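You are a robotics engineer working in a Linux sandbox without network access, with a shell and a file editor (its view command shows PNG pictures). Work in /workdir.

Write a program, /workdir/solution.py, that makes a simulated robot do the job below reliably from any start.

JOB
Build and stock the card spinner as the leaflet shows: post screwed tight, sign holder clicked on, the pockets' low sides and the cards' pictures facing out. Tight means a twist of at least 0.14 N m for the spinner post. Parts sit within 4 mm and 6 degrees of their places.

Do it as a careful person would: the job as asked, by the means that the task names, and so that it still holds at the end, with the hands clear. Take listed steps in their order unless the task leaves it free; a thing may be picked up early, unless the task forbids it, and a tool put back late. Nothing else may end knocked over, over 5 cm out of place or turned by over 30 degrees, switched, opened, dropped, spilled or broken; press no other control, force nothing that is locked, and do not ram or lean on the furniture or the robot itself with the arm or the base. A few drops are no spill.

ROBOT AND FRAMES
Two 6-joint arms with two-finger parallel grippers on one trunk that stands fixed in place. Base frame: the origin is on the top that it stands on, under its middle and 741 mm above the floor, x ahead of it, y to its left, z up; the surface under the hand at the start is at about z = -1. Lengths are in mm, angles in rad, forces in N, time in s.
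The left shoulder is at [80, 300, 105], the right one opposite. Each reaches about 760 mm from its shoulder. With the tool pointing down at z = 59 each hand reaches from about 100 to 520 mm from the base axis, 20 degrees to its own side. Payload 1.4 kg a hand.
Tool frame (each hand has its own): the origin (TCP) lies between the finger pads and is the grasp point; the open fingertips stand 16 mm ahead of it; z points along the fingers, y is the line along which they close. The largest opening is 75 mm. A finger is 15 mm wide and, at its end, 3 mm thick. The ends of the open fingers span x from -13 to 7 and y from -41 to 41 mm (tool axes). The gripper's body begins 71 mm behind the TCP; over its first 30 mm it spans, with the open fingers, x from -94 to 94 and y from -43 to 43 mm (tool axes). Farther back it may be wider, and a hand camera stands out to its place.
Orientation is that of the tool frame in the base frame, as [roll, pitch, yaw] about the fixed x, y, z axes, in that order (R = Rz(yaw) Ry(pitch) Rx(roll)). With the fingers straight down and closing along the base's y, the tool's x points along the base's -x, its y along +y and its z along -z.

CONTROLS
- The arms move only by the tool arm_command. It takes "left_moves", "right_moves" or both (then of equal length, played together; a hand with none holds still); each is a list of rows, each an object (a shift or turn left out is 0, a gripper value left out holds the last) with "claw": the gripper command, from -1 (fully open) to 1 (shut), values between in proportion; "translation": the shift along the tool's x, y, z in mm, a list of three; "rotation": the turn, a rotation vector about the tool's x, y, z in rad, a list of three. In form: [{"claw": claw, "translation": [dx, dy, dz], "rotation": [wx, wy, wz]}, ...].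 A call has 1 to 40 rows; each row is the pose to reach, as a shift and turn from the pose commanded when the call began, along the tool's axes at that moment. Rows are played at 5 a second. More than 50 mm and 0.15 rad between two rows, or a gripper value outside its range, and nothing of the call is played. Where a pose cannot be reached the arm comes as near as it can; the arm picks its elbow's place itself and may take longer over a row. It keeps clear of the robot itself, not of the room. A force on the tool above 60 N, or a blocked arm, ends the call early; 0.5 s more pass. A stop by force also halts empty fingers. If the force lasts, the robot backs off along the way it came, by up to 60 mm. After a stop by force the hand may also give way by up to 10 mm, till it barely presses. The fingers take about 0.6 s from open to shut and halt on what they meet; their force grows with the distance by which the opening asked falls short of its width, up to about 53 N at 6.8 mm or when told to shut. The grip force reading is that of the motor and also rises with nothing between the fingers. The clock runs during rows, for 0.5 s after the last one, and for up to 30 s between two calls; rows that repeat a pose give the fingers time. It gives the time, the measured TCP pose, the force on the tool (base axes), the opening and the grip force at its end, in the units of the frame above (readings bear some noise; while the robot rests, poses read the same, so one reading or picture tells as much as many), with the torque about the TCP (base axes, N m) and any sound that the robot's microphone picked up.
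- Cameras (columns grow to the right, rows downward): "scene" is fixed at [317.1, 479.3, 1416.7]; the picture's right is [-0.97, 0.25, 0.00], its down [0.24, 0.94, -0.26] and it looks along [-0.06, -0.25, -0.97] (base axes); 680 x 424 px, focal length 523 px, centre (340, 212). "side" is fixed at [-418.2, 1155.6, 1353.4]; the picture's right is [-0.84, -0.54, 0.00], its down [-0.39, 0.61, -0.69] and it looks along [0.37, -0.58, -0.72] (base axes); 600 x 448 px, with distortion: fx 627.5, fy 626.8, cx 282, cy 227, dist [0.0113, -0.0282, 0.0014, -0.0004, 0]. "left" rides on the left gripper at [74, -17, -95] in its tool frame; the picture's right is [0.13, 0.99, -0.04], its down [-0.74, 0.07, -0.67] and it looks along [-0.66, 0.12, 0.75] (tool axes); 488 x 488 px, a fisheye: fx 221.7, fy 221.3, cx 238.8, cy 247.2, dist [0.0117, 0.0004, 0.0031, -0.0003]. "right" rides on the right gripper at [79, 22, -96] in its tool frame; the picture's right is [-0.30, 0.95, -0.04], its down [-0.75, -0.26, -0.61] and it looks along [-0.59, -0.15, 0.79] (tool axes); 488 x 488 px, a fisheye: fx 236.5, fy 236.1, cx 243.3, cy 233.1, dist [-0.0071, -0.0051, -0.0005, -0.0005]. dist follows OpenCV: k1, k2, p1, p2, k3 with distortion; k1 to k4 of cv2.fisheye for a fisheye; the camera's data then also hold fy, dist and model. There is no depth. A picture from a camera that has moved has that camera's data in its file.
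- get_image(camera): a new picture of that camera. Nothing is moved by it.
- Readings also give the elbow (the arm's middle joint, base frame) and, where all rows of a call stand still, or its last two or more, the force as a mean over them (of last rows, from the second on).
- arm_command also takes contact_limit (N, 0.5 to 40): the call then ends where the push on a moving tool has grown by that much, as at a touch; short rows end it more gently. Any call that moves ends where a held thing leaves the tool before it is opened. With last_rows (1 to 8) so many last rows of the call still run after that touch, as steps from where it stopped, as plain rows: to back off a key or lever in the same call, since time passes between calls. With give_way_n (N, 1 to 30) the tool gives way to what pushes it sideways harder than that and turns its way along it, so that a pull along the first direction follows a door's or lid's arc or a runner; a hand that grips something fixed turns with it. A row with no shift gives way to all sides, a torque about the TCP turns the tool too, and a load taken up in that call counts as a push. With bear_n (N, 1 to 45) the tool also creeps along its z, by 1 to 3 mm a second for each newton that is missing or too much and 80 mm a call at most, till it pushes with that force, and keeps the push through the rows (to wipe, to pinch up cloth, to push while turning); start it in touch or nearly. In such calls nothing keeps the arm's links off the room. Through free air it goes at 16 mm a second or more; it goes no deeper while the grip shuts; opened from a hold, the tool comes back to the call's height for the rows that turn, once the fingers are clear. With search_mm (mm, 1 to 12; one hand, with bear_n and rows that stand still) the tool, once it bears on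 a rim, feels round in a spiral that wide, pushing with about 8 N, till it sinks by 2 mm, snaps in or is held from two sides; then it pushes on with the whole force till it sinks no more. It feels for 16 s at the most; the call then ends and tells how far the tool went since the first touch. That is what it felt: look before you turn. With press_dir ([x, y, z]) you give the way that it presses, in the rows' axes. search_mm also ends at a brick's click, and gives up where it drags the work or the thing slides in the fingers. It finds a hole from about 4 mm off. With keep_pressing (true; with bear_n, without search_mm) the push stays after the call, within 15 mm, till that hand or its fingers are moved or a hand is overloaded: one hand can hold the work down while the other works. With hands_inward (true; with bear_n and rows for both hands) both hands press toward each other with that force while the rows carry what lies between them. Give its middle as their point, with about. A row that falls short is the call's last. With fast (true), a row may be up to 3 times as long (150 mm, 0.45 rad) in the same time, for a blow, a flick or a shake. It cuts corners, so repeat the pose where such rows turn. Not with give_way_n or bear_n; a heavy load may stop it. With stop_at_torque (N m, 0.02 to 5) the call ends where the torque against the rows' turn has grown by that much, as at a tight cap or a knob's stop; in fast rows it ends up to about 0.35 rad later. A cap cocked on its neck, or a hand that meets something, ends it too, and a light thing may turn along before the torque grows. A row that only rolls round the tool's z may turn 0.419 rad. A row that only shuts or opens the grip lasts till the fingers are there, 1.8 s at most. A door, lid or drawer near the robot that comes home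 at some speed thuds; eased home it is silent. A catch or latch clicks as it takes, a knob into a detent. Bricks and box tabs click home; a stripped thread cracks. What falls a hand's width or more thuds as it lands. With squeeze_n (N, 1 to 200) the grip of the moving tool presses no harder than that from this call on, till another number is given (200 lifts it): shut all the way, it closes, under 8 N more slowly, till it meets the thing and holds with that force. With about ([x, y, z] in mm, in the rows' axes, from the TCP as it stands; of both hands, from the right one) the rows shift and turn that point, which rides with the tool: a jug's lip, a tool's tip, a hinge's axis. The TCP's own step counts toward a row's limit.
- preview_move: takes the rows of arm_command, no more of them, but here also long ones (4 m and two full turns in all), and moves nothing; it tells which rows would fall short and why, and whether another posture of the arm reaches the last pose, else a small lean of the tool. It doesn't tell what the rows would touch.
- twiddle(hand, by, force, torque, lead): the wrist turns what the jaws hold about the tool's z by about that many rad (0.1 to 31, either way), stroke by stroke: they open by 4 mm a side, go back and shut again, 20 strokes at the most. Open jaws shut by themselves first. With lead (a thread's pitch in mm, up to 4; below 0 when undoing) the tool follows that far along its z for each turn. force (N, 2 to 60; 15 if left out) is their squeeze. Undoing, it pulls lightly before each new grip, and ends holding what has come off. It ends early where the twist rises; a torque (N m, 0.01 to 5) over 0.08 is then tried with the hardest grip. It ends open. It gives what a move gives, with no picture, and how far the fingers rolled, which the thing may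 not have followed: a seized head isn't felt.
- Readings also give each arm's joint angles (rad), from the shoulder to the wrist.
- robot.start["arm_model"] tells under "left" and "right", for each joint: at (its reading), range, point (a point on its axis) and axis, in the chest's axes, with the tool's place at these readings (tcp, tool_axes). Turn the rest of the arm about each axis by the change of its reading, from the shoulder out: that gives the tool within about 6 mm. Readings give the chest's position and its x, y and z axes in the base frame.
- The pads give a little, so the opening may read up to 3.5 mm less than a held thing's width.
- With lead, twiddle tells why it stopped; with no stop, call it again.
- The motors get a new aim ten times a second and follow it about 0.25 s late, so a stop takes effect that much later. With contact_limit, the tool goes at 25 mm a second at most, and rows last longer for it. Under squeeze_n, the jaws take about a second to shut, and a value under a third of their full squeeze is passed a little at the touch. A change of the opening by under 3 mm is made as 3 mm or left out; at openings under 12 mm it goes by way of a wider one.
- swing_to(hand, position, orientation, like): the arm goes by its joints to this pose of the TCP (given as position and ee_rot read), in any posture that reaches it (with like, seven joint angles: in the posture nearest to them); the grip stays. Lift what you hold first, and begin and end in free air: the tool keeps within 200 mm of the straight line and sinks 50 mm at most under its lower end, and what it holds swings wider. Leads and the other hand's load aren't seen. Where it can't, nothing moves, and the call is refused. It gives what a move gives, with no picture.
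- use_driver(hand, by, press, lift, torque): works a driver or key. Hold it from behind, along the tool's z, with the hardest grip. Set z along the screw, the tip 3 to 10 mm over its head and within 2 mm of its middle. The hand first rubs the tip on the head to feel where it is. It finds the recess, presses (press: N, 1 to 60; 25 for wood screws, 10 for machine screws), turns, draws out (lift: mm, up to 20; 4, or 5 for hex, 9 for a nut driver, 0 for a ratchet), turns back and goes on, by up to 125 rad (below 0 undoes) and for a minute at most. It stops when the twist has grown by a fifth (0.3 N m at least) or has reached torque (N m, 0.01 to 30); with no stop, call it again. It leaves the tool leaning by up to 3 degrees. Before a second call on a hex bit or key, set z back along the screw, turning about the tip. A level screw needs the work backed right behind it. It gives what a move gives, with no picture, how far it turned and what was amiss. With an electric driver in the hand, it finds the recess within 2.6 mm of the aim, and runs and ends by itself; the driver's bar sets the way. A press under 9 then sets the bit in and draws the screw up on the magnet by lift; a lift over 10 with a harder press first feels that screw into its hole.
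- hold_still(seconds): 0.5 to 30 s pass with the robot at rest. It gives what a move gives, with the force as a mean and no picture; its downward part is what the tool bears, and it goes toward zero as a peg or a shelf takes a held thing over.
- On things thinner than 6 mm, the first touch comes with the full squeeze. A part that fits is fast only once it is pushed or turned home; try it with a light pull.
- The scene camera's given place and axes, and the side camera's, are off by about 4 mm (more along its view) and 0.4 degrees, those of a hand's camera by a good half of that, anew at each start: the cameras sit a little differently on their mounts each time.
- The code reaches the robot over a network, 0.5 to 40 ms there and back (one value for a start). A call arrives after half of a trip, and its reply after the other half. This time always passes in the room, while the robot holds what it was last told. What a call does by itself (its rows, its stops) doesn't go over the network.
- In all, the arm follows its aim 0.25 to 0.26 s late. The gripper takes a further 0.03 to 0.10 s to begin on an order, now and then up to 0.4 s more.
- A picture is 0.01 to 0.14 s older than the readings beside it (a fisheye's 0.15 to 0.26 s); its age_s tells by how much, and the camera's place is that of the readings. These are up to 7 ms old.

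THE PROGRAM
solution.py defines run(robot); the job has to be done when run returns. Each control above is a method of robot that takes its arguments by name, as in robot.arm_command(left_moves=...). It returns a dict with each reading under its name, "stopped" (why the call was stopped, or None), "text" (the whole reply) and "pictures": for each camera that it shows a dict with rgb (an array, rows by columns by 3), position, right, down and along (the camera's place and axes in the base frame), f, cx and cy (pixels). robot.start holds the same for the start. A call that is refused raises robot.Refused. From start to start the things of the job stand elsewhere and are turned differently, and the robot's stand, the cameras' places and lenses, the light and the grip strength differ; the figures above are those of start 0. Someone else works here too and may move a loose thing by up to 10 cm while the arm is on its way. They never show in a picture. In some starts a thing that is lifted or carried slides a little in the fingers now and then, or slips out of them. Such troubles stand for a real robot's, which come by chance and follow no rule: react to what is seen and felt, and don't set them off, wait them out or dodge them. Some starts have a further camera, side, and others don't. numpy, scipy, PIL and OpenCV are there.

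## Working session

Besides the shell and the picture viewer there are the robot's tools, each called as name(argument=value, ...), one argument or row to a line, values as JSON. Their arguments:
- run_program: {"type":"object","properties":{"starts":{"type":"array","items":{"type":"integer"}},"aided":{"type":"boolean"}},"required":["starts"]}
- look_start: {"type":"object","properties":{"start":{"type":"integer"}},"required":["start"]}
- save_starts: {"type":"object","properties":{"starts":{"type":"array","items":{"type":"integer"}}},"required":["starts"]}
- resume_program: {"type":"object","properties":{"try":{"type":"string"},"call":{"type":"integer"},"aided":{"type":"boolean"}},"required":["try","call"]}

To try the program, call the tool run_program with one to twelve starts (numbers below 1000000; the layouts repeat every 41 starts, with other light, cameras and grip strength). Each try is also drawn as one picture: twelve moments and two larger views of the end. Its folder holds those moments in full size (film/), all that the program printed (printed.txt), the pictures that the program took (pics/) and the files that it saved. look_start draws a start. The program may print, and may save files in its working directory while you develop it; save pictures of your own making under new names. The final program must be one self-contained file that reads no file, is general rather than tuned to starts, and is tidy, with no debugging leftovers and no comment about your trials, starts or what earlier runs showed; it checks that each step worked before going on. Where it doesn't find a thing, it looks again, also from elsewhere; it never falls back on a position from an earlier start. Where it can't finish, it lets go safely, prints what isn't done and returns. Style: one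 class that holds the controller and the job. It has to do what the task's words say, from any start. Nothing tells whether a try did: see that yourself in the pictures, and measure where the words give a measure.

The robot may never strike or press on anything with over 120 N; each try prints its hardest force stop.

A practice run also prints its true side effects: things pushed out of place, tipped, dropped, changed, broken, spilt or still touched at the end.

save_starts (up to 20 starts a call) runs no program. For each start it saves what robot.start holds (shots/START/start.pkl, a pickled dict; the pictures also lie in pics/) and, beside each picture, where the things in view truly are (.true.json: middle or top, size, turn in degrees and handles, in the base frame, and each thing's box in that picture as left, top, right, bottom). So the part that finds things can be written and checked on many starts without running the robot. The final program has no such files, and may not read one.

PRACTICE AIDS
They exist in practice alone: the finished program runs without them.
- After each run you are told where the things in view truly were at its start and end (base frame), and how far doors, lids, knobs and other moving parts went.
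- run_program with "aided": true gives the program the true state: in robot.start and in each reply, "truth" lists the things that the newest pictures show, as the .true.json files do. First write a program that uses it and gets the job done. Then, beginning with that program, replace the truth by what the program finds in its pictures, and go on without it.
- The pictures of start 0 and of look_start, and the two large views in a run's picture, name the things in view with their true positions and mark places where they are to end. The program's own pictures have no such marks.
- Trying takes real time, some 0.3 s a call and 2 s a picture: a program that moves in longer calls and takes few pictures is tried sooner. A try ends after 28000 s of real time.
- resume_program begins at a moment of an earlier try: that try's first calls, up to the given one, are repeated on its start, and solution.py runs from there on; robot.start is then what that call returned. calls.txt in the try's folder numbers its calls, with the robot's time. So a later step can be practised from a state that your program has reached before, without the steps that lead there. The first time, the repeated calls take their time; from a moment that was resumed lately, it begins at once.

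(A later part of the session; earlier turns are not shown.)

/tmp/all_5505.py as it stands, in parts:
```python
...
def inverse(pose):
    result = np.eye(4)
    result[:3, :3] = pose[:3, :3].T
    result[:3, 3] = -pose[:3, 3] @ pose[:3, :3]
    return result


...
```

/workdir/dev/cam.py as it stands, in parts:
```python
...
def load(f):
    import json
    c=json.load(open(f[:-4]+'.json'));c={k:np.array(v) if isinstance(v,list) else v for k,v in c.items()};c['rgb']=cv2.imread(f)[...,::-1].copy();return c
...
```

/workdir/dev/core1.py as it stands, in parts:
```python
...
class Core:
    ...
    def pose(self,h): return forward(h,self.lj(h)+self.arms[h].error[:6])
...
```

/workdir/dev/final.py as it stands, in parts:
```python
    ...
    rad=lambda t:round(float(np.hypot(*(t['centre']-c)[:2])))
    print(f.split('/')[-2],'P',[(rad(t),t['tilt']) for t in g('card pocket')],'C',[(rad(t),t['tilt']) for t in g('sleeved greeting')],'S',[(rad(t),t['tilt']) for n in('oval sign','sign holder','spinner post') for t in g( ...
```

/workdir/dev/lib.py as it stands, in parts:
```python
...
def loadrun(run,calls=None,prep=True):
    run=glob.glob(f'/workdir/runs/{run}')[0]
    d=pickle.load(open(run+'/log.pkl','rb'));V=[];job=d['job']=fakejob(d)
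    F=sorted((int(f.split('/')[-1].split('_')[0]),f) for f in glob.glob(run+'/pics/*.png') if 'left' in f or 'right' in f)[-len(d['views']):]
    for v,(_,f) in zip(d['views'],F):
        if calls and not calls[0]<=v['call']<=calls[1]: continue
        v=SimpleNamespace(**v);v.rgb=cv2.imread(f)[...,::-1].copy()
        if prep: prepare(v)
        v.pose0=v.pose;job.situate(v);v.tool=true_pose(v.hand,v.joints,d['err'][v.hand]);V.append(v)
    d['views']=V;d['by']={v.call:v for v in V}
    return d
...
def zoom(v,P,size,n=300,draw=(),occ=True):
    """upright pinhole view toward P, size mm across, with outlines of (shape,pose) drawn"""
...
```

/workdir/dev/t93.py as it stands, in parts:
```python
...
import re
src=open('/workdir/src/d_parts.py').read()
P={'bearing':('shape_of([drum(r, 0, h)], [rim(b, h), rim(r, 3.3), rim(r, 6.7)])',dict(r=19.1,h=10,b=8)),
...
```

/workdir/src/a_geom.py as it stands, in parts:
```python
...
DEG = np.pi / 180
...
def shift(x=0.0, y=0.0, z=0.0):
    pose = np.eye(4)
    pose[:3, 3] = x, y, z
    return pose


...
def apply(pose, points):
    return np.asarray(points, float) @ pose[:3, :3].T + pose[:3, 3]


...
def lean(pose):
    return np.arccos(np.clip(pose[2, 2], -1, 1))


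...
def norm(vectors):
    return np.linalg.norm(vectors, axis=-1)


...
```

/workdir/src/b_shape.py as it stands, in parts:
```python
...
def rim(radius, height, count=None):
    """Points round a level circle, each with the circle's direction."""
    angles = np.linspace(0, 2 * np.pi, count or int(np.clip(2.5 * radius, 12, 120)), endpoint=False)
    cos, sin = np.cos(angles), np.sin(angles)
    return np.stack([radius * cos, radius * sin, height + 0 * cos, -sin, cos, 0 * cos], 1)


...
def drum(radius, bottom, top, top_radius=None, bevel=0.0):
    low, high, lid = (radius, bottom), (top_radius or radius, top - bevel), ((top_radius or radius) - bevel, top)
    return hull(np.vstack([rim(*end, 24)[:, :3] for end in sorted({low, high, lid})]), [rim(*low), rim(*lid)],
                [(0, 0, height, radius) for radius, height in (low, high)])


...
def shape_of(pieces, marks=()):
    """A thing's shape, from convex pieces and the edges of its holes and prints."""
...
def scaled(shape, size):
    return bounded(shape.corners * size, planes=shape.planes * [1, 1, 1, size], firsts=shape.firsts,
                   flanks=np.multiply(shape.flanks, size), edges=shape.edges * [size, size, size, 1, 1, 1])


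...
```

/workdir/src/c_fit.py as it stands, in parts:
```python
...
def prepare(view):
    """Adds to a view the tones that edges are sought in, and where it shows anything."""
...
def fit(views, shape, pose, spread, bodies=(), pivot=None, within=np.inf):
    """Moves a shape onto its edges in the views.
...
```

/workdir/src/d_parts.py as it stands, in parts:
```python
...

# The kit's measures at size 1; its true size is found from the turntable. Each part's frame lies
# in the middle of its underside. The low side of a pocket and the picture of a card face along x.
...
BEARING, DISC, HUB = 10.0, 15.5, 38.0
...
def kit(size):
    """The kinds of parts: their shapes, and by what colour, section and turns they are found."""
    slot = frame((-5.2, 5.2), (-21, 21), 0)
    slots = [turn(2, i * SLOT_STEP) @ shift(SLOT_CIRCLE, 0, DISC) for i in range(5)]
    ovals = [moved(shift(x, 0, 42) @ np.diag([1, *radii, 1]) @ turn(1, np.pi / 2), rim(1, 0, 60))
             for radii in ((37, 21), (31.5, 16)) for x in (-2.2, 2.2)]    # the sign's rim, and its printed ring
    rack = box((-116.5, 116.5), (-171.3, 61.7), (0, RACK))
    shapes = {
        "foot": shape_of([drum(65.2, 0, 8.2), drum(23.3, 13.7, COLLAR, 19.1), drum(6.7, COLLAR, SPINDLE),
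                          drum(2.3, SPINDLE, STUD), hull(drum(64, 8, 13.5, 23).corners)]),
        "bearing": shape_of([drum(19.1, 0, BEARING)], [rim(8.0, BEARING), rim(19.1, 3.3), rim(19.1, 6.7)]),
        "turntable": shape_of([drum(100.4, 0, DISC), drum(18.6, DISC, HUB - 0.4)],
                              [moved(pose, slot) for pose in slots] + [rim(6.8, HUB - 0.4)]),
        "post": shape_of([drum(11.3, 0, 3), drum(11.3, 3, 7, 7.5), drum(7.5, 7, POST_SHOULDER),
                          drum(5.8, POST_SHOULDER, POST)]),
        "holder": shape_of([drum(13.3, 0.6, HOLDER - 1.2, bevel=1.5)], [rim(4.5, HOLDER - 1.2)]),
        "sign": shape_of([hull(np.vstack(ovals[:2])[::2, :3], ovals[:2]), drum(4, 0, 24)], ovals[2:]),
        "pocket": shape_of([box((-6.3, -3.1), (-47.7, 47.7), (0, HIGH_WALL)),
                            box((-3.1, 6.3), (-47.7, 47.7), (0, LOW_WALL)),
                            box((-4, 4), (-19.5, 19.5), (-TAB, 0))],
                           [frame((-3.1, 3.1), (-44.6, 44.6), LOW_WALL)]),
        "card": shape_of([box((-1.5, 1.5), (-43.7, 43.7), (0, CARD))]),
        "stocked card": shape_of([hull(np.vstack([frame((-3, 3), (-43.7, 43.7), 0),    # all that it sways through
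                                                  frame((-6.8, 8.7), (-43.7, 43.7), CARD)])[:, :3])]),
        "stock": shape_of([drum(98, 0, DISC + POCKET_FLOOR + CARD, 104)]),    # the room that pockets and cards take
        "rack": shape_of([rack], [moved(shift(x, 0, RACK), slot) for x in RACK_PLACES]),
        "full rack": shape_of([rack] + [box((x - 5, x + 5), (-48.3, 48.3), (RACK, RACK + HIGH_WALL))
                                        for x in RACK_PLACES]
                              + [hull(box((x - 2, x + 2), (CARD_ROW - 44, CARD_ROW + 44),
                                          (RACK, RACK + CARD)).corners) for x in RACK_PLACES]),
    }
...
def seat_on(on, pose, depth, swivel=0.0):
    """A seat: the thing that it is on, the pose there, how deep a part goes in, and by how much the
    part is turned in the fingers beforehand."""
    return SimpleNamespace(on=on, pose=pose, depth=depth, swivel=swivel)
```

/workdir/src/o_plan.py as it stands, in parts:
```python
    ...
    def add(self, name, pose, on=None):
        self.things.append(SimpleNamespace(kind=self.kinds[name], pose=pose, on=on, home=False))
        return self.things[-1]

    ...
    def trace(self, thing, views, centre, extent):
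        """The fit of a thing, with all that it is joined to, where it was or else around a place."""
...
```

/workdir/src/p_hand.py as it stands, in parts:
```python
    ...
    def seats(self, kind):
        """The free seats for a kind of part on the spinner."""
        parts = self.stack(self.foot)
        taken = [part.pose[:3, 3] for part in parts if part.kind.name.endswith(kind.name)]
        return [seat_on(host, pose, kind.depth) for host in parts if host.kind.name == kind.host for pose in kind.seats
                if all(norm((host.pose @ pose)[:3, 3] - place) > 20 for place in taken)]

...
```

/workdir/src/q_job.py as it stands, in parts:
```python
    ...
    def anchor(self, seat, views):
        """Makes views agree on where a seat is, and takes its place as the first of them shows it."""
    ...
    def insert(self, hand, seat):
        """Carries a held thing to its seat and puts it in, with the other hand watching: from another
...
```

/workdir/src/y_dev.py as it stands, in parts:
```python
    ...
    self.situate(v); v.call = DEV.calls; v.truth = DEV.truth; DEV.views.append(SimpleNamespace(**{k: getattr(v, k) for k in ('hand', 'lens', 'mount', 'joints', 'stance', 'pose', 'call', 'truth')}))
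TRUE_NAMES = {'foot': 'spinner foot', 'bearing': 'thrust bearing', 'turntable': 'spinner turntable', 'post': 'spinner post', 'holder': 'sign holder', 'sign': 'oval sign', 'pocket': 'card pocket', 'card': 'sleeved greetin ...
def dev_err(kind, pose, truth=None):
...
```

```bash
cd /workdir; cat > dev/t101.py <<'E'
import re,glob,numpy as np
np.set_printoptions(precision=1,suppress=True,linewidth=200)
def vec(l): return np.array(re.search(r'err \[([^\]]*)\]',l).group(1).split(),float)
R=[]
for f in sorted(glob.glob('/workdir/runs/0[56]*/trace.txt')):
    on=False;own=None;fits=[];pecks=0;rocks=0;first=False
    for l in open(f):
        if l.startswith('MOVE'): on=l.startswith('MOVE bearing') and 'to foot' in l
        if not on: continue
        if l.startswith('stack own') and 'err' in l: own=vec(l);first=True
        if l.startswith('fit') and 'bearing' in l and own is not None and first and not pecks and 'err' in l: fits.append((vec(l)-own,re.search(r'share \[([^\]]*)\]',l).group(1)));first=False
        pecks+=l.startswith('PECK');rocks+=l.startswith('ROCK')
        if l.startswith('DONE'): break
    if fits: R.append(fits[-1][0]);print(f.split('/')[-2],len(fits),fits[-1][0],fits[-1][1],'pecks',pecks,'rocks',rocks) if pecks>1 or rocks or norm(fits[-1][0][:2])>0.9 else 0
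R=np.array(R);print(len(R),np.median(R,0),R.std(0))
E
sed -i '1a from numpy.linalg import norm' dev/t101.py; python3 dev/t101.py; dev/tt 064_start496 "." 170 | sed -n '/MOVE bearing/,/DONE/p' | grep -E "^(fit|stack own|PECK|ROCK|HOME|SLID)" | head -50
```

```text
050_start331 2 [ 0.4  0.3 -1. ] 0.48 pecks 1 rocks 1
050_start334 2 [ 1.4  0.9 -0.6] 0.54 pecks 1 rocks 0
050_start337 3 [ 0.8  0.  -0.7] 0.51 pecks 1 rocks 4
050_start338 2 [ 0.1  0.3 -0.7] 0.55 pecks 1 rocks 3
050_start342 3 [ 6.1 -2.  -3.3] 0.46 pecks 1 rocks 0
050_start343 2 [-1.1  1.1  0.8] 0.5 pecks 1 rocks 0
052_start346 2 [ 2.   0.5 -0.7] 0.51 pecks 1 rocks 0
052_start349 2 [-0.1 -1.2  0.2] 0.49 pecks 1 rocks 0
052_start352 2 [-0.6  0.3 -0.2] 0.42 pecks 1 rocks 1
052_start354 2 [-0.1 -0.2  0.5] 0.53 pecks 2 rocks 0
052_start359 3 [ 1.4 -1.9 -5. ] 0.44 pecks 1 rocks 2
053_start361 2 [ 0.8  0.6 -0.2] 0.6 pecks 1 rocks 0
053_start363 2 [ 0.2 -0.1 -1.1] 0.58 pecks 1 rocks 5
053_start365 2 [ 0.  -1.8 -0.9] 0.44 pecks 1 rocks 0
053_start366 2 [ 0.  -1.4 -1.2] 0.52 pecks 1 rocks 0
059_start412 3 [ 0.2  1.  -0.5] 0.5 pecks 1 rocks 5
059_start415 2 [-0.1  0.6 -0.3] 0.53 pecks 1 rocks 5
059_start426 2 [ 0.4 -3.8 -6.4] 0.43 pecks 1 rocks 5
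059_start430 2 [ 0.7  0.7 -0.2] 0.58 pecks 1 rocks 0
059_start440 2 [-0.3 -0.9 -1. ] 0.46 pecks 1 rocks 0
059_start450 3 [-0.1  0.9 -0.3] 0.5 pecks 1 rocks 1
061_start451 2 [1.3 0.1 0.3] 0.49 pecks 1 rocks 0
061_start454 2 [ 0.  -0.3 -0.8] 0.53 pecks 1 rocks 1
061_start458 2 [ 0.6 -0.5 -0.7] 0.5 pecks 1 rocks 1
061_start466 2 [-0.6  0.  -0.7] 0.5 pecks 3 rocks 1
061_start488 2 [-2.3  1.4 -4.1] 0.5 pecks 1 rocks 4
061_start490 2 [ 0.2  0.2 -0.6] 0.52 pecks 1 rocks 4
062_start498 3 [2.2 0.3 0.8] 0.47 pecks 1 rocks 0
062_start502 2 [-0.9 -0.7 -0.6] 0.59 pecks 1 rocks 5
062_start509 2 [ 0.4  0.9 -0.9] 0.63 pecks 1 rocks 0
062_start510 3 [ 0.9 -0.1 -0.4] 0.58 pecks 1 rocks 0
062_start516 2 [-0.3  1.8 -1.1] 0.51 pecks 1 rocks 1
064_start496 3 [ 0.6 -0.1 -1.2] 0.54 pecks 7 rocks 5
064_start500 3 [-0.1  5.6 -6.8] 0.47 pecks 1 rocks 5
064_start514 2 [ 6.   2.  -4.1] 0.43 pecks 4 rocks 5
064_start523 2 [ 1.1 -2.8 -4. ] 0.52 pecks 1 rocks 0
70 [ 0.2  0.1 -0.7] [1.2 1.1 1.5]
fit 27 bearing 116 share 0.63 135 d 0.8 0.1 -0.4 0. 0. -0. err -2.5 1.7 -2.4 tilt 0.0/0
fit 28 bearing 116 share 0.63 0.66 135 d -2.6 -0.4 -0.8 -0. -0. -0. err -1.9 1.2 -2.8 tilt 0.0/0
stack own err -3.1 2.2 -1.6 tilt 0.0/0 anchor
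fit 29 bearing 127 129 share 0.52 197 d -0.6 0.4 0.8 -0. 0.1 0. err -0.9 0.2 -3. tilt 0.4/1
fit 30 bearing 127 129 share 0.3 0.52 197 d -0.6 0.4 0.8 -0. 0.1 0. err -0.9 0.2 -3. tilt 0.4/1
stack own err -3. 2. -1.5 tilt 0.0/0 anchor
fit 31 bearing 134 136 share 0.52 196 d 1.1 -0.5 -1.7 0.1 -0.1 -0. err -2.1 1.2 -2.8 tilt 0.4/1
fit 32 bearing 134 136 share 0.32 0.52 196 d 1.1 -0.5 -1.7 0.1 -0.1 -0. err -2.1 1.2 -2.8 tilt 0.4/1
stack own err -2.8 2.1 -1.3 tilt 0.0/0 anchor
fit 33 bearing 144 146 share 0.54 199 d -0.1 0.1 -0.2 0. 0.1 -0. err -2.2 2. -2.5 tilt 0.4/0
fit 34 bearing 144 146 share 0.35 0.54 199 d -0.1 0.1 -0.2 0. 0.1 -0. err -2.2 2. -2.5 tilt 0.4/0
PECK bearing -0.0 0.5 1.6 -1.4 41.7 aim 35.74 mouth 46.27
PECK bearing -0.8 0.3 2. -2.3 44.4 aim 38.74 mouth 46.27
PECK bearing 0.5 0.3 1.4 -1. 44.3 aim 38.74 mouth 46.27
stack own err -2.4 1.8 -1.3 tilt 0.0/0 anchor
fit 35 bearing 184 186 share 0.51 187 d -0.7 0. 1. 0. 2.1 -0. err -2.1 0.3 -2.1 tilt 1.7/2
fit 36 bearing 184 186 share 0.35 0.51 187 d -0.7 0. 1. 0. 2.1 -0. err -2.1 0.3 -2.1 tilt 1.7/2
stack own err -2.2 2.2 -1.4 tilt 0.0/0 anchor
fit 37 bearing 192 194 share 0.54 188 d 0.4 -0. -0.6 0. 0.4 -0. err -2.4 1.3 -2.8 tilt 0.8/1
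fit 38 bearing 192 194 share 0.39 0.54 188 d 0.4 -0. -0.6 0. 0.4 -0. err -2.4 1.3 -2.8 tilt 0.8/1
stack own err -2. 2.3 -1.4 tilt 0.0/0 anchor
fit 39 bearing 197 199 share 0.54 187 d 0.2 0. -0.1 0. 0.3 -0. err -2.3 1.2 -2.5 tilt 0.8/1
fit 40 bearing 197 199 share 0.39 0.54 188 d -2.8 0.1 -3.9 -0. 0.5 0. err -2. 1. -2.7 tilt 1.0/1
PECK bearing -0.1 0.1 -1.7 1.5 42.8 aim 41.74 mouth 46.27
PECK bearing 0.2 -0.3 -4.5 3.7 46.5 aim 50.74 mouth 46.27
PECK bearing -0.2 -0.1 -0.7 1.2 42.4 aim 41.74 mouth 46.27
stack own err -2.3 2. -1.4 tilt 0.0/0 anchor
fit 41 bearing 230 232 share 0.55 187 d 0. 0.2 -0.5 0. -0.5 -0. err -2.7 2. -1.9 tilt 0.1/1
fit 42 bearing 230 232 share 0.28 0.55 187 d 0. 0.2 -0.5 0. -0.5 -0. err -2.7 2. -1.9 tilt 0.1/1
stack own err -2.6 1.9 -1.7 tilt 0.0/0 anchor
fit 43 bearing 237 239 share 0.51 189 d 0.4 -0. 0.2 0. -0.4 -0. err -2.8 1.7 -2.6 tilt 0.4/1
fit 44 bearing 237 239 share 0.35 0.51 189 d 0.4 -0. 0.2 0. -0.4 -0. err -2.8 1.7 -2.6 tilt 0.4/1
PECK bearing -0.5 0.2 2.6 -2. 41.2 aim 35.74 mouth 46.27
ROCK 42.25 2.9 -1.8 42.25
ROCK 41.81 5.57 -3.44 41.81
ROCK 37.28 3.29 -2.47 37.28
ROCK 18.19 4.03 -2.27 18.19
ROCK 13.75 3.66 -1.88 13.75
HOME 4.4 -4. 11.4 9.67
stack own err -2.4 1.2 -1.6 tilt 0.0/0 anchor
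fit 45 bearing 271 273 share 0.31 230 d 0.1 -0. 0.2 0. -0. -0. err -2.3 0.2 -16.7 tilt 0.0/1
fit 46 bearing 271 273 share 0.37 0.58 211 d -0.3 0.5 -5.3 -0.6 -0.2 -0. err -2.8 0.7 -2.2 tilt 0.6/1
ROCK 14.17 -0.1 0.76 14.17
ROCK 12.9 0.92 0.96 12.9 
ROCK 4.31 2.08 -1.31 4.31
ROCK 4.19 2.51 -0.99 4.19
HOME 0.9 1.2 -2.7 2.5
stack own err -3. 1.3 -1.2 tilt 0.0/0 anchor
fit 47 bearing 319 321 share 0.7 84 d -0.4 0.3 -1.3 -0.1 -0.1 0. err -3.4 1.5 -2.8 tilt 0.2/0
fit 48 bearing 319 321 share 0.58 0.58 107 d 0. -0.1 -5.1 -0.2 -0. 0. err -2.9 1.2 -1.6 tilt 0.2/0
```

```bash
cd /workdir/dev; cat > t102.py <<'E'
from lib import *
import lib,re
lib.plog=lambda *a:0
# cache the bearing's sight_in views
C=[]
for f in sorted(glob.glob('/workdir/runs/0[456]*/log.pkl')):
    run=f.split('/')[-2]
    try: X=pickle.load(open(f,'rb'))['extra']
    except Exception: continue
    on=False;first=False;ids=[]
    for l in open(f.replace('log.pkl','trace.txt')):
        if l.startswith('MOVE'): on=l.startswith('MOVE bearing') and 'to foot' in l;ids=[] if on else ids
        if not on: continue
        if l.startswith('stack own') and 'err' in l: first=True
        if l.startswith('fit') and 'bearing' in l and first and 'err' in l: ids.append(int(l.split()[1]));first=False
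        if l.startswith('PECK'): break
    if not ids or not glob.glob(f.replace('log.pkl','pics/*.png')): continue
    S=[]
    try:
      for i in ids:
        x=X[i];d=loadrun(run,calls=(min(x['calls']),max(x['calls'])));job=d['job'];job.size=x['size'];job.kinds=kit(job.size)
        for n,p in x['others']: job.add(n,p)
        by={t.kind.name:t for t in job.things};job.foot=by['foot'];job.turntable=by['turntable']
        V=sorted(d['views'],key=lambda v:v.call);k=job.kinds['bearing']
        job.anchor(seat_on(job.foot,k.seats[0],k.depth),V)
        T={t['name']:t for v in V for t in v.truth}
        true=np.array(T['thrust bearing']['centre'])+apply(job.foot.pose,job.foot.kind.shape.middle)-T['spinner foot']['centre']
        for v in V: del v.tones,v.shown,v.truth
        S.append(dict(views=V,pads=x['pivot'],start=x['start'],true=true,tilt=T['thrust bearing']['tilt'],size=job.size,foot=job.foot.pose))
    except Exception as e: print(run,repr(e));continue
    pickle.dump(S,open(f'/tmp/bear/{run}.pkl','wb'))
E
mkdir -p /tmp/bear; export OMP_NUM_THREADS=1 OPENBLAS_NUM_THREADS=1; time python3 t102.py; ls /tmp/bear | wc -l; du -sh /tmp/bear; grep -n "def shape_of" -A16 ../src/b_shape.py; grep -n "def drum" -A14 ../src/b_shape.py;  grep -n "def rim" -A8 ../src/b_shape.py; grep -n "def outline" -A22 ../src/b_shape.py; sed -n 110,116p ../src/c_fit.py
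```

```text
93
292M	/tmp/bear
56:def shape_of(pieces, marks=()):
57-    """A thing's shape, from convex pieces and the edges of its holes and prints."""
58-    shape = bounded(np.vstack([piece.corners for piece in pieces]),
59-                    planes=np.vstack([piece.planes for piece in pieces]),
60-                    firsts=np.cumsum([0] + [len(piece.planes) for piece in pieces[:-1]]),
61-                    flanks=[piece.flank for piece in pieces if piece.flank])
62-    edges = np.vstack([np.zeros((0, 6))] + [edge for piece in pieces for edge in piece.edges])
63-    edges = edges[np.unique(edges[:, :3].round(1), axis=0, return_index=True)[1]]
64-    across = unit(np.cross(edges[:, 3:], [0.3, 0.5, 0.8]))
65-    solid = sum(distance_to(shape, edges[:, :3] + np.cos(angle) * across
66-                            + np.sin(angle) * np.cross(across, edges[:, 3:])) < 0
67-                for angle in np.arange(12) * np.pi / 6)
68-    shape.edges = np.vstack([edges[(solid != 6) & (solid != 12)], *marks])    # without the seams
69-    return shape
70-
71-
72-def scaled(shape, size):
44:def drum(radius, bottom, top, top_radius=None, bevel=0.0):
45-    low, high, lid = (radius, bottom), (top_radius or radius, top - bevel), ((top_radius or radius) - bevel, top)
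46-    return hull(np.vstack([rim(*end, 24)[:, :3] for end in sorted({low, high, lid})]), [rim(*low), rim(*lid)],
47-                [(0, 0, height, radius) for radius, height in (low, high)])
48-
49-
50-def bounded(corners, **fields):
51-    """A shape with the ball that holds its corners."""
52-    middle = (corners.min(0) + corners.max(0)) / 2
53-    return SimpleNamespace(corners=corners, middle=middle, reach=norm(corners - middle).max(), **fields)
54-
55-
56-def shape_of(pieces, marks=()):
57-    """A thing's shape, from convex pieces and the edges of its holes and prints."""
58-    shape = bounded(np.vstack([piece.corners for piece in pieces]),
13:def rim(radius, height, count=None):
14-    """Points round a level circle, each with the circle's direction."""
15-    angles = np.linspace(0, 2 * np.pi, count or int(np.clip(2.5 * radius, 12, 120)), endpoint=False)
16-    cos, sin = np.cos(angles), np.sin(angles)
17-    return np.stack([radius * cos, radius * sin, height + 0 * cos, -sin, cos, 0 * cos], 1)
18-
19-
20-def frame(xs, ys, height):
21-    """Points round a level rectangle, each with its side's direction."""
111:def outline(shape, eye):
112-    """A shape's edges and the silhouettes of its round pieces, for an eye in its frame."""
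113-    edges = [shape.edges]
114-    for flank in shape.flanks:
115-        (low, high), radii = flank[:, :3], flank[:, 3]
116-        part = (eye - low) @ (high - low) / norm(high - low) ** 2
117-        out = eye - low - part * (high - low)
118-        cosine = (radii[0] + part * (radii[1] - radii[0])) / (norm(out) + 1e-9)
119-        for side in (-1, 1) if abs(cosine) < 1 else ():
120-            way = cosine * unit(out) + side * np.sqrt(1 - cosine ** 2) * unit(np.cross(high - low, out))
121-            edges.append(stroke(low + radii[0] * way, high + radii[1] * way))
122-    return np.vstack(edges)
123-
124-
125-# A finger's sections: their z, how far they reach back along x, and their thickness.
126-FINGER = np.array([(14.5, -5.5, 3), (0, -18, 6.5), (-22, -39, 16), (-43, -65, 35), (-58, -94, 36)])
127-
128-
129-def finger(side):
130-    """A finger, with its pad in the plane y = 0."""
131-    sections = [[(x, side * y, z) for x in (back, 6.5) for y in (0, thickness)]
132-                for z, back, thickness in FINGER]
133-    return shape_of([hull(a + b) for a, b in zip(sections, sections[1:])])
        pose = start @ to_pose(total) @ local
    return SimpleNamespace(pose=pose, growth=total[6], share=share, count=len(points), change=total)


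# ---------------------------------------------------------------------------- finding

def ramp(values, zero, one):
real	1m52.118s
user	1m44.011s
sys	0m7.171s
```

```bash
cd /workdir/dev; cat > t103.py <<'E'
from lib import *
ims=[]
for f in sorted(glob.glob('/tmp/bear/*.pkl'))[3::9][:10]:
    s=pickle.load(open(f,'rb'))[-1];k=kit(s['size'])['bearing'];pose=shift(*s['true']-k.shape.middle)
    V=sorted(s['views'],key=lambda v:norm(v.pose[:3,3]-s['true']))
    ims.append(np.vstack([zoom(prepare(v),s['true'],44*s['size'],200,[]) for v in (V*2)[:2]]))
cv2.imwrite('v.png',np.vstack([np.hstack(ims[:5]),np.hstack(ims[5:])])[...,::-1])
E
rm -f v.png; python3 t103.py
```

```text
(no output)
```

View /workdir/dev/v.png

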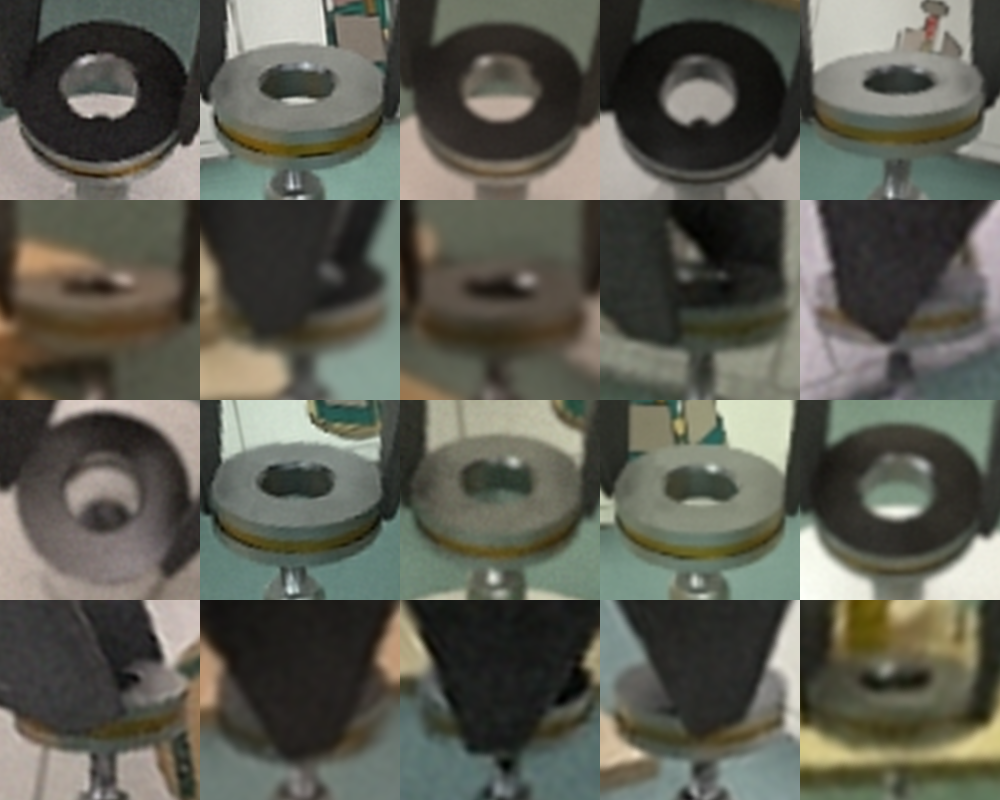

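```bash
cd /workdir/dev; cat > t104.py <<'E'
from lib import *
np.set_printoptions(precision=2,suppress=True,linewidth=200)
def B(R=19.1,hole=8.0,n=None,rings=(3.3,6.7),m=None): return shape_of([drum(R,0,BEARING)],[rim(hole,BEARING,n)]+[rim(R,z,m) for z in rings])
VAR={'base':B(),'hole8.6':B(hole=8.6),'hole2x':B(n=48),'hole8.4 2x':B(hole=8.4,n=48),'norings':B(rings=()),'norings 2x':B(rings=(),n=40),'halfrings 2x':B(n=48,m=20),'R19.4':B(R=19.4),'R18.8':B(R=18.8)}
names=list(VAR)[int(sys.argv[1])::2]
E={(n,w):[] for n in names for w in (0,1)};P=[]
for f in sorted(glob.glob('/tmp/bear/*.pkl')):
    S=pickle.load(open(f,'rb'));K=kit(S[0]['size']);rel0=inverse(S[0]['pads'])@S[0]['start']
    for s in S: [prepare(v) for v in s['views']]
    P.append((apply(S[-1]['pads']@rel0,K['bearing'].shape.middle)-S[-1]['true'])@S[-1]['pads'][:3,:3])
    for n in names:
        sh=scaled(VAR[n],S[0]['size'])
        for walk in (0,1):
            rel=rel0
            for s in S if walk else S[-1:]:
                F=fit(s['views'],sh,s['pads']@rel,[1.5,1,1.5,.006,.025,.006,0],[(K['foot'].shape,s['foot'])],s['pads']);rel=inverse(s['pads'])@F.pose
            E[n,walk].append([*apply(F.pose,sh.middle)-s['true'],F.share])
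P=np.array(P);print('prior in tool axes',np.median(P,0),P.std(0),np.percentile(abs(P-np.median(P,0)),[50,90,97],axis=0))
for k,e in E.items():
    e=np.array(e);l=norm(e[:,:2]);print(k,'median',np.median(e,0),'lateral',np.percentile(l,[50,80,90,97]),'n>1.5',(l>1.5).sum(),'z bad',(abs(e[:,2]+.6)>2).sum())
E
export OMP_NUM_THREADS=1 OPENBLAS_NUM_THREADS=1; time (python3 t104.py 0 > /tmp/a0 & python3 t104.py 1 > /tmp/a1; wait); cat /tmp/a0; tail -8 /tmp/a1
```

```text
prior in tool axes [-0.69 -0.1   1.35] [0.87 0.5  1.01] [[0.6  0.36 0.7 ]
 [1.52 0.81 1.64]
 [1.86 0.98 2.45]]
('base', 0) median [ 0.22  0.12 -0.68  0.51] lateral [0.77 1.17 2.04 3.03] n>1.5 14 z bad 7
('base', 1) median [ 0.14  0.09 -0.62  0.52] lateral [0.77 1.34 2.36 3.2 ] n>1.5 17 z bad 8
('hole2x', 0) median [ 0.33  0.03 -0.8   0.5 ] lateral [0.8  1.32 2.59 4.83] n>1.5 16 z bad 9
('hole2x', 1) median [ 0.15  0.1  -0.73  0.5 ] lateral [0.74 1.16 1.39 3.32] n>1.5 8 z bad 2
('norings', 0) median [ 0.31  0.05 -0.86  0.49] lateral [0.87 1.86 2.67 4.15] n>1.5 23 z bad 11
('norings', 1) median [ 0.06  0.2  -0.77  0.49] lateral [0.84 1.48 2.47 3.28] n>1.5 18 z bad 10
('halfrings 2x', 0) median [ 0.31  0.07 -0.81  0.49] lateral [0.79 1.35 2.01 4.98] n>1.5 15 z bad 7
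('halfrings 2x', 1) median [ 0.14  0.03 -0.7   0.5 ] lateral [0.78 1.28 1.81 4.45] n>1.5 12 z bad 4
('R18.8', 0) median [ 0.22  0.   -0.63  0.55] lateral [0.68 1.03 1.36 2.06] n>1.5 8 z bad 4
('R18.8', 1) median [ 0.1   0.02 -0.61  0.55] lateral [0.66 1.02 1.33 2.11] n>1.5 7 z bad 2
('hole8.6', 0) median [ 0.23  0.06 -0.72  0.53] lateral [0.78 1.25 2.42 3.62] n>1.5 16 z bad 10
('hole8.6', 1) median [ 0.01  0.07 -0.68  0.53] lateral [0.72 1.32 2.54 3.79] n>1.5 16 z bad 12
('hole8.4 2x', 0) median [ 0.33 -0.01 -0.78  0.52] lateral [0.84 1.42 2.34 4.09] n>1.5 16 z bad 7
('hole8.4 2x', 1) median [ 0.11 -0.   -0.75  0.51] lateral [0.74 1.41 2.39 4.  ] n>1.5 15 z bad 7
('norings 2x', 0) median [ 0.28  0.03 -0.85  0.49] lateral [0.83 1.59 2.43 4.54] n>1.5 20 z bad 6
('norings 2x', 1) median [ 0.08  0.16 -0.72  0.49] lateral [0.8  1.27 1.81 3.55] n>1.5 12 z bad 5
('R19.4', 0) median [ 0.43 -0.04 -0.76  0.48] lateral [0.96 1.92 3.   4.03] n>1.5 28 z bad 9
('R19.4', 1) median [ 0.12  0.06 -0.64  0.48] lateral [0.91 1.79 3.   4.36] n>1.5 24 z bad 6
real	1m13.706s
user	2m1.045s
sys	0m12.377s
```

```bash
cd /workdir/dev; python3 - <<'E'
s=open('t104.py').read()
import re
s=s.replace("def B(R=19.1,hole=8.0,n=None,rings=(3.3,6.7),m=None): return shape_of([drum(R,0,BEARING)],[rim(hole,BEARING,n)]","def B(R=18.7,hole=8.4,n=32,rings=(3.3,6.7),m=None,lo=0,hi=10): return shape_of([drum(R,lo,hi)],[rim(hole,hi,n)]")
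s=re.sub(r"VAR=.*","VAR={'b':B(),'R18.4':B(R=18.4),'R18.1':B(R=18.1),'h8.0':B(hole=8.0),'h8.8':B(hole=8.8),'n48':B(n=48),'lo.5':B(lo=.5),'hi9.5':B(hi=9.5),'r3,7':B(rings=(3,7)),'r3.6,6.4':B(rings=(3.7,6.3))}",s)
s=s.replace("for w in (0,1)","for w in (1,)").replace("for walk in (0,1)","for walk in (1,)")
open('t104.py','w').write(s)
E
export OMP_NUM_THREADS=1 OPENBLAS_NUM_THREADS=1; time (python3 t104.py 0 > /tmp/a0 & python3 t104.py 1 > /tmp/a1; wait); tail -qn5 /tmp/a0 /tmp/a1; python3 - <<'E'
import glob,json
for f in sorted(glob.glob('/workdir/shots/*/pics/*scene.true.json'))[:6]:
    T=json.load(open(f));T=T if isinstance(T,list) else T.get('things',T)
    d={t['name']:t.get('size') for t in T};print(d.get('thrust bearing'),d.get('spinner turntable'))
E
```

```text
('b', 1) median [ 0.12  0.07 -0.53  0.57] lateral [0.6  0.94 1.15 1.59] n>1.5 4 z bad 1
('R18.1', 1) median [ 0.01 -0.02 -0.22  0.55] lateral [0.56 0.91 1.19 1.34] n>1.5 2 z bad 2
('h8.8', 1) median [ 0.07  0.07 -0.52  0.56] lateral [0.61 0.91 1.13 1.61] n>1.5 4 z bad 1
('lo.5', 1) median [ 0.07  0.11 -0.4   0.58] lateral [0.59 0.9  1.19 1.82] n>1.5 4 z bad 1
('r3,7', 1) median [ 0.12  0.07 -0.58  0.53] lateral [0.6  0.95 1.23 1.56] n>1.5 3 z bad 1
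('R18.4', 1) median [ 0.06 -0.01 -0.45  0.57] lateral [0.58 0.85 1.1  1.41] n>1.5 3 z bad 0
('h8.0', 1) median [ 0.12  0.06 -0.6   0.56] lateral [0.62 0.96 1.26 1.68] n>1.5 5 z bad 1
('n48', 1) median [ 0.11  0.06 -0.56  0.57] lateral [0.61 0.97 1.25 1.62] n>1.5 5 z bad 0
('hi9.5', 1) median [ 0.09  0.09 -0.53  0.57] lateral [0.6  0.95 1.22 1.61] n>1.5 5 z bad 1
('r3.6,6.4', 1) median [ 0.09  0.12 -0.54  0.58] lateral [0.61 0.94 1.33 2.18] n>1.5 7 z bad 3
[38.0, 38.0, 10.0] [201.0, 201.0, 38.0]
[37.0, 37.0, 9.0] [198.0, 198.0, 37.0]
[37.0, 37.0, 9.0] [193.0, 193.0, 37.0]
[37.0, 37.0, 9.0] [193.0, 193.0, 37.0]
[33.0, 33.0, 8.0] [176.0, 176.0, 33.0]
[35.0, 35.0, 9.0] [184.0, 184.0, 35.0]
real	1m0.161s
user	1m45.383s
sys	0m13.045s
```

```bash
cd /workdir; cat > /tmp/e.py <<'E'
import sys; sys.path.insert(0,'/workdir/dev'); from ed import *
sub('d_parts.py','''shape_of([drum(19.1, 0, BEARING)], [rim(8.0, BEARING), rim(19.1, 3.3), rim(19.1, 6.7)])''','''shape_of([drum(18.5, 0.3, BEARING)], [rim(8.4, BEARING, 36), rim(18.5, 3.4), rim(18.5, 6.6)])''')
E
python3 /tmp/e.py; cat > dev/t101.py <<'E'
import re,glob,sys,numpy as np
from numpy.linalg import norm
np.set_printoptions(precision=1,suppress=True,linewidth=200)
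def vec(l): return np.array(re.search(r'err \[([^\]]*)\]',l).group(1).split(),float)
HOST=dict(bearing='foot',turntable='foot',post='foot',holder='post',sign='holder',pocket='turntable',card='pocket')
for name,host in HOST.items():
  R=[]
  for f in sorted(glob.glob('/workdir/runs/%s*/trace.txt'%sys.argv[1])):
    on=False
    for l in open(f):
        if l.startswith('MOVE'): on=l.startswith('MOVE '+name) and 'to '+host in l;own=None;fits=[];pecks=0;rocks=0;first=False
        if not on: continue
        if l.startswith('stack own') and 'err' in l: own=vec(l);first=True
        if l.startswith('fit') and ' %s '%name in l and own is not None and not pecks and 'err' in l:
            last=(vec(l)-own,float(re.search(r'share \[([^\]]*)\]',l).group(1).split()[-1]))
            if first: fits.append(last)
            first=False
        if l.startswith('SLID') and fits and not pecks: fits[-1]=last
        pecks+=l.startswith('PECK');rocks+=l.startswith('ROCK')
        if l.startswith('DONE') and fits:
            R.append((f.split('/')[-2],*fits[-1][0],fits[-1][1],pecks,rocks));on=False
  A=np.array([r[1:] for r in R]);m=np.median(A,0);l=norm(A[:,:2],axis=1)
  print(name,len(R),'median',np.round(m,2).tolist(),'lateral',np.percentile(l,[50,80,90,97]),'z',np.percentile(abs(A[:,2]-m[2]),[50,90,97]),'pecks',np.bincount(A[:,4].astype(int)))
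  for r in R:
    if abs(r[3]-m[2])>2.5 or r[5]>3: print('    ',r[0],np.array(r[1:]))
E
python3 dev/t101.py '0[56]'
```

```text
bearing 75 median [0.3, 0.1, -0.7, 0.52, 1.0, 0.0] lateral [0.7 1.6 2.3 5.2] z [ 0.5  3.4 39.3] pecks [ 5 66  1  1  1  0  0  1]
     050_start342 [ 6.1 -2.  -3.3  0.5  1.   0. ]
     052_start359 [ 1.4 -1.9 -5.   0.4  1.   2. ]
     059_start426 [ 0.4 -3.8 -6.4  0.4  1.   5. ]
     061_start488 [-2.3  1.4 -4.1  0.5  1.   4. ]
     064_start496 [ 0.6 -0.1 -1.2  0.5  7.   5. ]
     064_start500 [-0.1  5.6 -6.8  0.5  1.   5. ]
     064_start500 [  1.8   2.6 -42.7   0.2   0.    5. ]
     064_start500 [  1.    1.9 -42.6   0.2   0.    5. ]
     064_start500 [  1.5   0.9 -39.5   0.2   0.    5. ]
     064_start500 [ -1.5  -0.2 -40.2   0.1   0.    5. ]
     064_start514 [ 6.   2.  -4.1  0.4  4.   5. ]
     064_start523 [ 1.1 -2.8 -4.   0.5  1.   0. ]
turntable 68 median [0.3, 0.2, -1.55, 0.61, 1.0, 0.0] lateral [0.9 1.5 2.2 3.2] z [0.5 1.  1.2] pecks [ 0 59  3  2  1  0  1  1  1]
     052_start345 [-2.1  0.8  0.2  0.2  4.   0. ]
     062_start498 [-1.  -2.2 -2.6  0.5  7.   0. ]
     062_start509 [-0.9  2.  -0.7  0.6  6.   0. ]
     064_start525 [ 2.4  2.3 -2.7  0.5  8.   0. ]
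post 68 median [0.35, 0.0, 0.65, 0.68, 1.0, 0.0] lateral [0.7 1.  1.3 1.7] z [0.4 1.  1.4] pecks [ 2 66]
     062_start501 [ 7.3 -3.6 22.8  0.3  1.   0. ]
holder 73 median [0.2, 0.0, 0.2, 0.55, 1.0, 0.0] lateral [0.6 0.9 1.1 1.3] z [0.5 1.1 1.8] pecks [10 59  2  0  2]
     059_start430 [-0.8 -0.3 -0.1  0.6  4.   0. ]
     062_start506 [ 0.9  0.1 -4.2  0.4  1.   0. ]
     064_start496 [ 0.4 -0.3 -0.9  0.4  4.   0. ]
sign 63 median [0.2, 0.0, -0.1, 0.5, 1.0, 0.0] lateral [0.7 1.2 1.4 2.3] z [0.6 1.7 3.1] pecks [ 0 61  0  0  0  0  0  0  0  1  0  0  0  1]
     050_start334 [ 0.7  0.3 -3.2  0.4  1.   0. ]
     052_start349 [ 2.1  0.  -3.3  0.4  1.   0. ]
     059_start411 [-0.8  0.9 -3.4  0.4  1.   0. ]
     059_start450 [-4.3 -3.3  1.2  0.4 13.   0. ]
     062_start516 [ 1.2 -3.   1.6  0.5  9.   0. ]
pocket 326 median [0.25, 0.0, 0.2, 0.61, 1.0, 0.0] lateral [0.7 1.2 1.4 1.7] z [0.4 1.1 1.4] pecks [  0 315   2   3   5   0   1]
     050_start337 [ 1.1  1.  -0.5  0.6  4.   0. ]
     050_start338 [0.2 0.  0.3 0.5 4.  0. ]
     052_start357 [ 0.  -1.8 -0.2  0.5  4.   0. ]
     059_start437 [0.5 0.2 0.7 0.5 6.  0. ]
     061_start472 [ 0.3 -0.7 -0.6  0.7  4.   0. ]
     061_start474 [-0.2  0.  -0.8  0.6  4.   0. ]
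     064_start514 [-0.1 -1.5 -4.3  0.4  1.   0. ]
card 322 median [0.1, 0.2, -0.5, 0.68, 1.0, 0.0] lateral [0.7 1.1 1.4 2.1] z [0.5 1.3 1.8] pecks [  0 316   6]
```

```bash
cd /workdir/dev; cat > t102.py <<'E'
from lib import *
import lib,re,os
lib.plog=lambda *a:0
# cache a part's sight_in views
name=sys.argv[1];host=dict(bearing='foot',turntable='foot',post='foot',holder='post',sign='holder')[name];os.makedirs('/tmp/'+name,exist_ok=True)
TN={'foot': 'spinner foot', 'bearing': 'thrust bearing', 'turntable': 'spinner turntable', 'post': 'spinner post', 'holder': 'sign holder', 'sign': 'oval sign'}
for f in sorted(glob.glob('/workdir/runs/0[456]*/log.pkl')):
    run=f.split('/')[-2]
    try: X=pickle.load(open(f,'rb'))['extra']
    except Exception: continue
    on=False;first=False;ids=[]
    for l in open(f.replace('log.pkl','trace.txt')):
        if l.startswith('MOVE'): on=l.startswith('MOVE '+name) and 'to '+host in l;ids=[] if on else ids
        if not on: continue
        if l.startswith('stack own') and 'err' in l: first=True
        if l.startswith('fit') and name in l and first and 'err' in l: ids.append(int(l.split()[1]));first=False
        if l.startswith('PECK'): break
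    if not ids or not glob.glob(f.replace('log.pkl','pics/*.png')): continue
    S=[]
    try:
      for i in ids:
        x=X[i];d=loadrun(run,calls=(min(x['calls']),max(x['calls'])));job=d['job'];job.size=x['size'];job.kinds=kit(job.size)
        for n,p in x['others']: job.add(n,p)
        by={t.kind.name:t for t in job.things};job.foot=by['foot'];th=job.add(name,x['start']);job.turntable=by.get('turntable',th)
        for t in job.things:
            if t is not job.foot and t is not th and norm((t.pose-job.foot.pose)[:2,3])<85 and t.kind.name in ('bearing','turntable','post','holder','pocket','stocked card'): t.on=job.foot if t.kind.name not in ('pocket','stocked card') else job.turntable
        V=sorted(d['views'],key=lambda v:v.call);k=job.kinds[name]
        job.anchor(seat_on(by[host],k.seats[0],k.depth),V)
        T={t['name']:t for v in V for t in v.truth}
        true=np.array(T[TN[name]]['centre'])+apply(by[host].pose,by[host].kind.shape.middle)-T[TN[host]]['centre']
        for v in V: del v.tones,v.shown,v.truth
        S.append(dict(views=V,pads=x['pivot'],start=x['start'],true=true,tilt=T[TN[name]]['tilt'],size=job.size,others=[(t.kind.name,t.pose) for t in job.things if t is not th]))
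    except Exception as e: print(run,repr(e));continue
    pickle.dump(S,open(f'/tmp/{name}/{run}.pkl','wb'))
E
rm -rf /tmp/bear; export OMP_NUM_THREADS=1 OPENBLAS_NUM_THREADS=1; time (python3 t102.py turntable | tail -3 & python3 t102.py sign | tail -3; wait); ls /tmp/turntable /tmp/sign | wc -l; cat > t103.py <<'E'
from lib import *
name=sys.argv[1];ims=[]
for r in sys.argv[3:]:
    s=pickle.load(open(glob.glob(f'/tmp/{name}/*{r}.pkl')[0],'rb'))[-1];K=kit(s['size']);k=K[name]
    V=sorted(s['views'],key=lambda v:norm(v.pose[:3,3]-s['true']));[prepare(v) for v in V]
    F=fit(V,k.shape,s['start'],[1.5,1,1.5,.006,.025,.036 if name=='turntable' else .006,0],[(K[n].shape,p) for n,p in s['others'] if n in K],s['pads'])
    print(r,F.share,(apply(F.pose,k.shape.middle)-s['true']).round(1),lean(F.pose)/DEG,s['tilt'])
    ims.append(np.hstack([zoom(v,s['true'],float(sys.argv[2])*s['size'],250,d) for v in (V*2)[:2] for d in ([],[(k.shape,F.pose)])]))
cv2.imwrite('v.png',np.vstack(ims)[...,::-1])
E
rm -f v.png; python3 t103.py sign 90 450 516 411 349
```

```text
176
450 0.4075198852362487 [-4.2 -2.8 -0.4] 0.16393171189130648 6
516 0.5202317898653263 [ 1.  -3.   1.3] 0.5090766299911041 1
411 0.5155634688458542 [ 0.5  0.5 -1.1] 1.3131330809892496 2
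349 0.48971040168681235 [ 1.   0.5 -0.8] 1.1846750366260153 2
real	9m22.714s
user	9m54.424s
sys	0m59.594s
```

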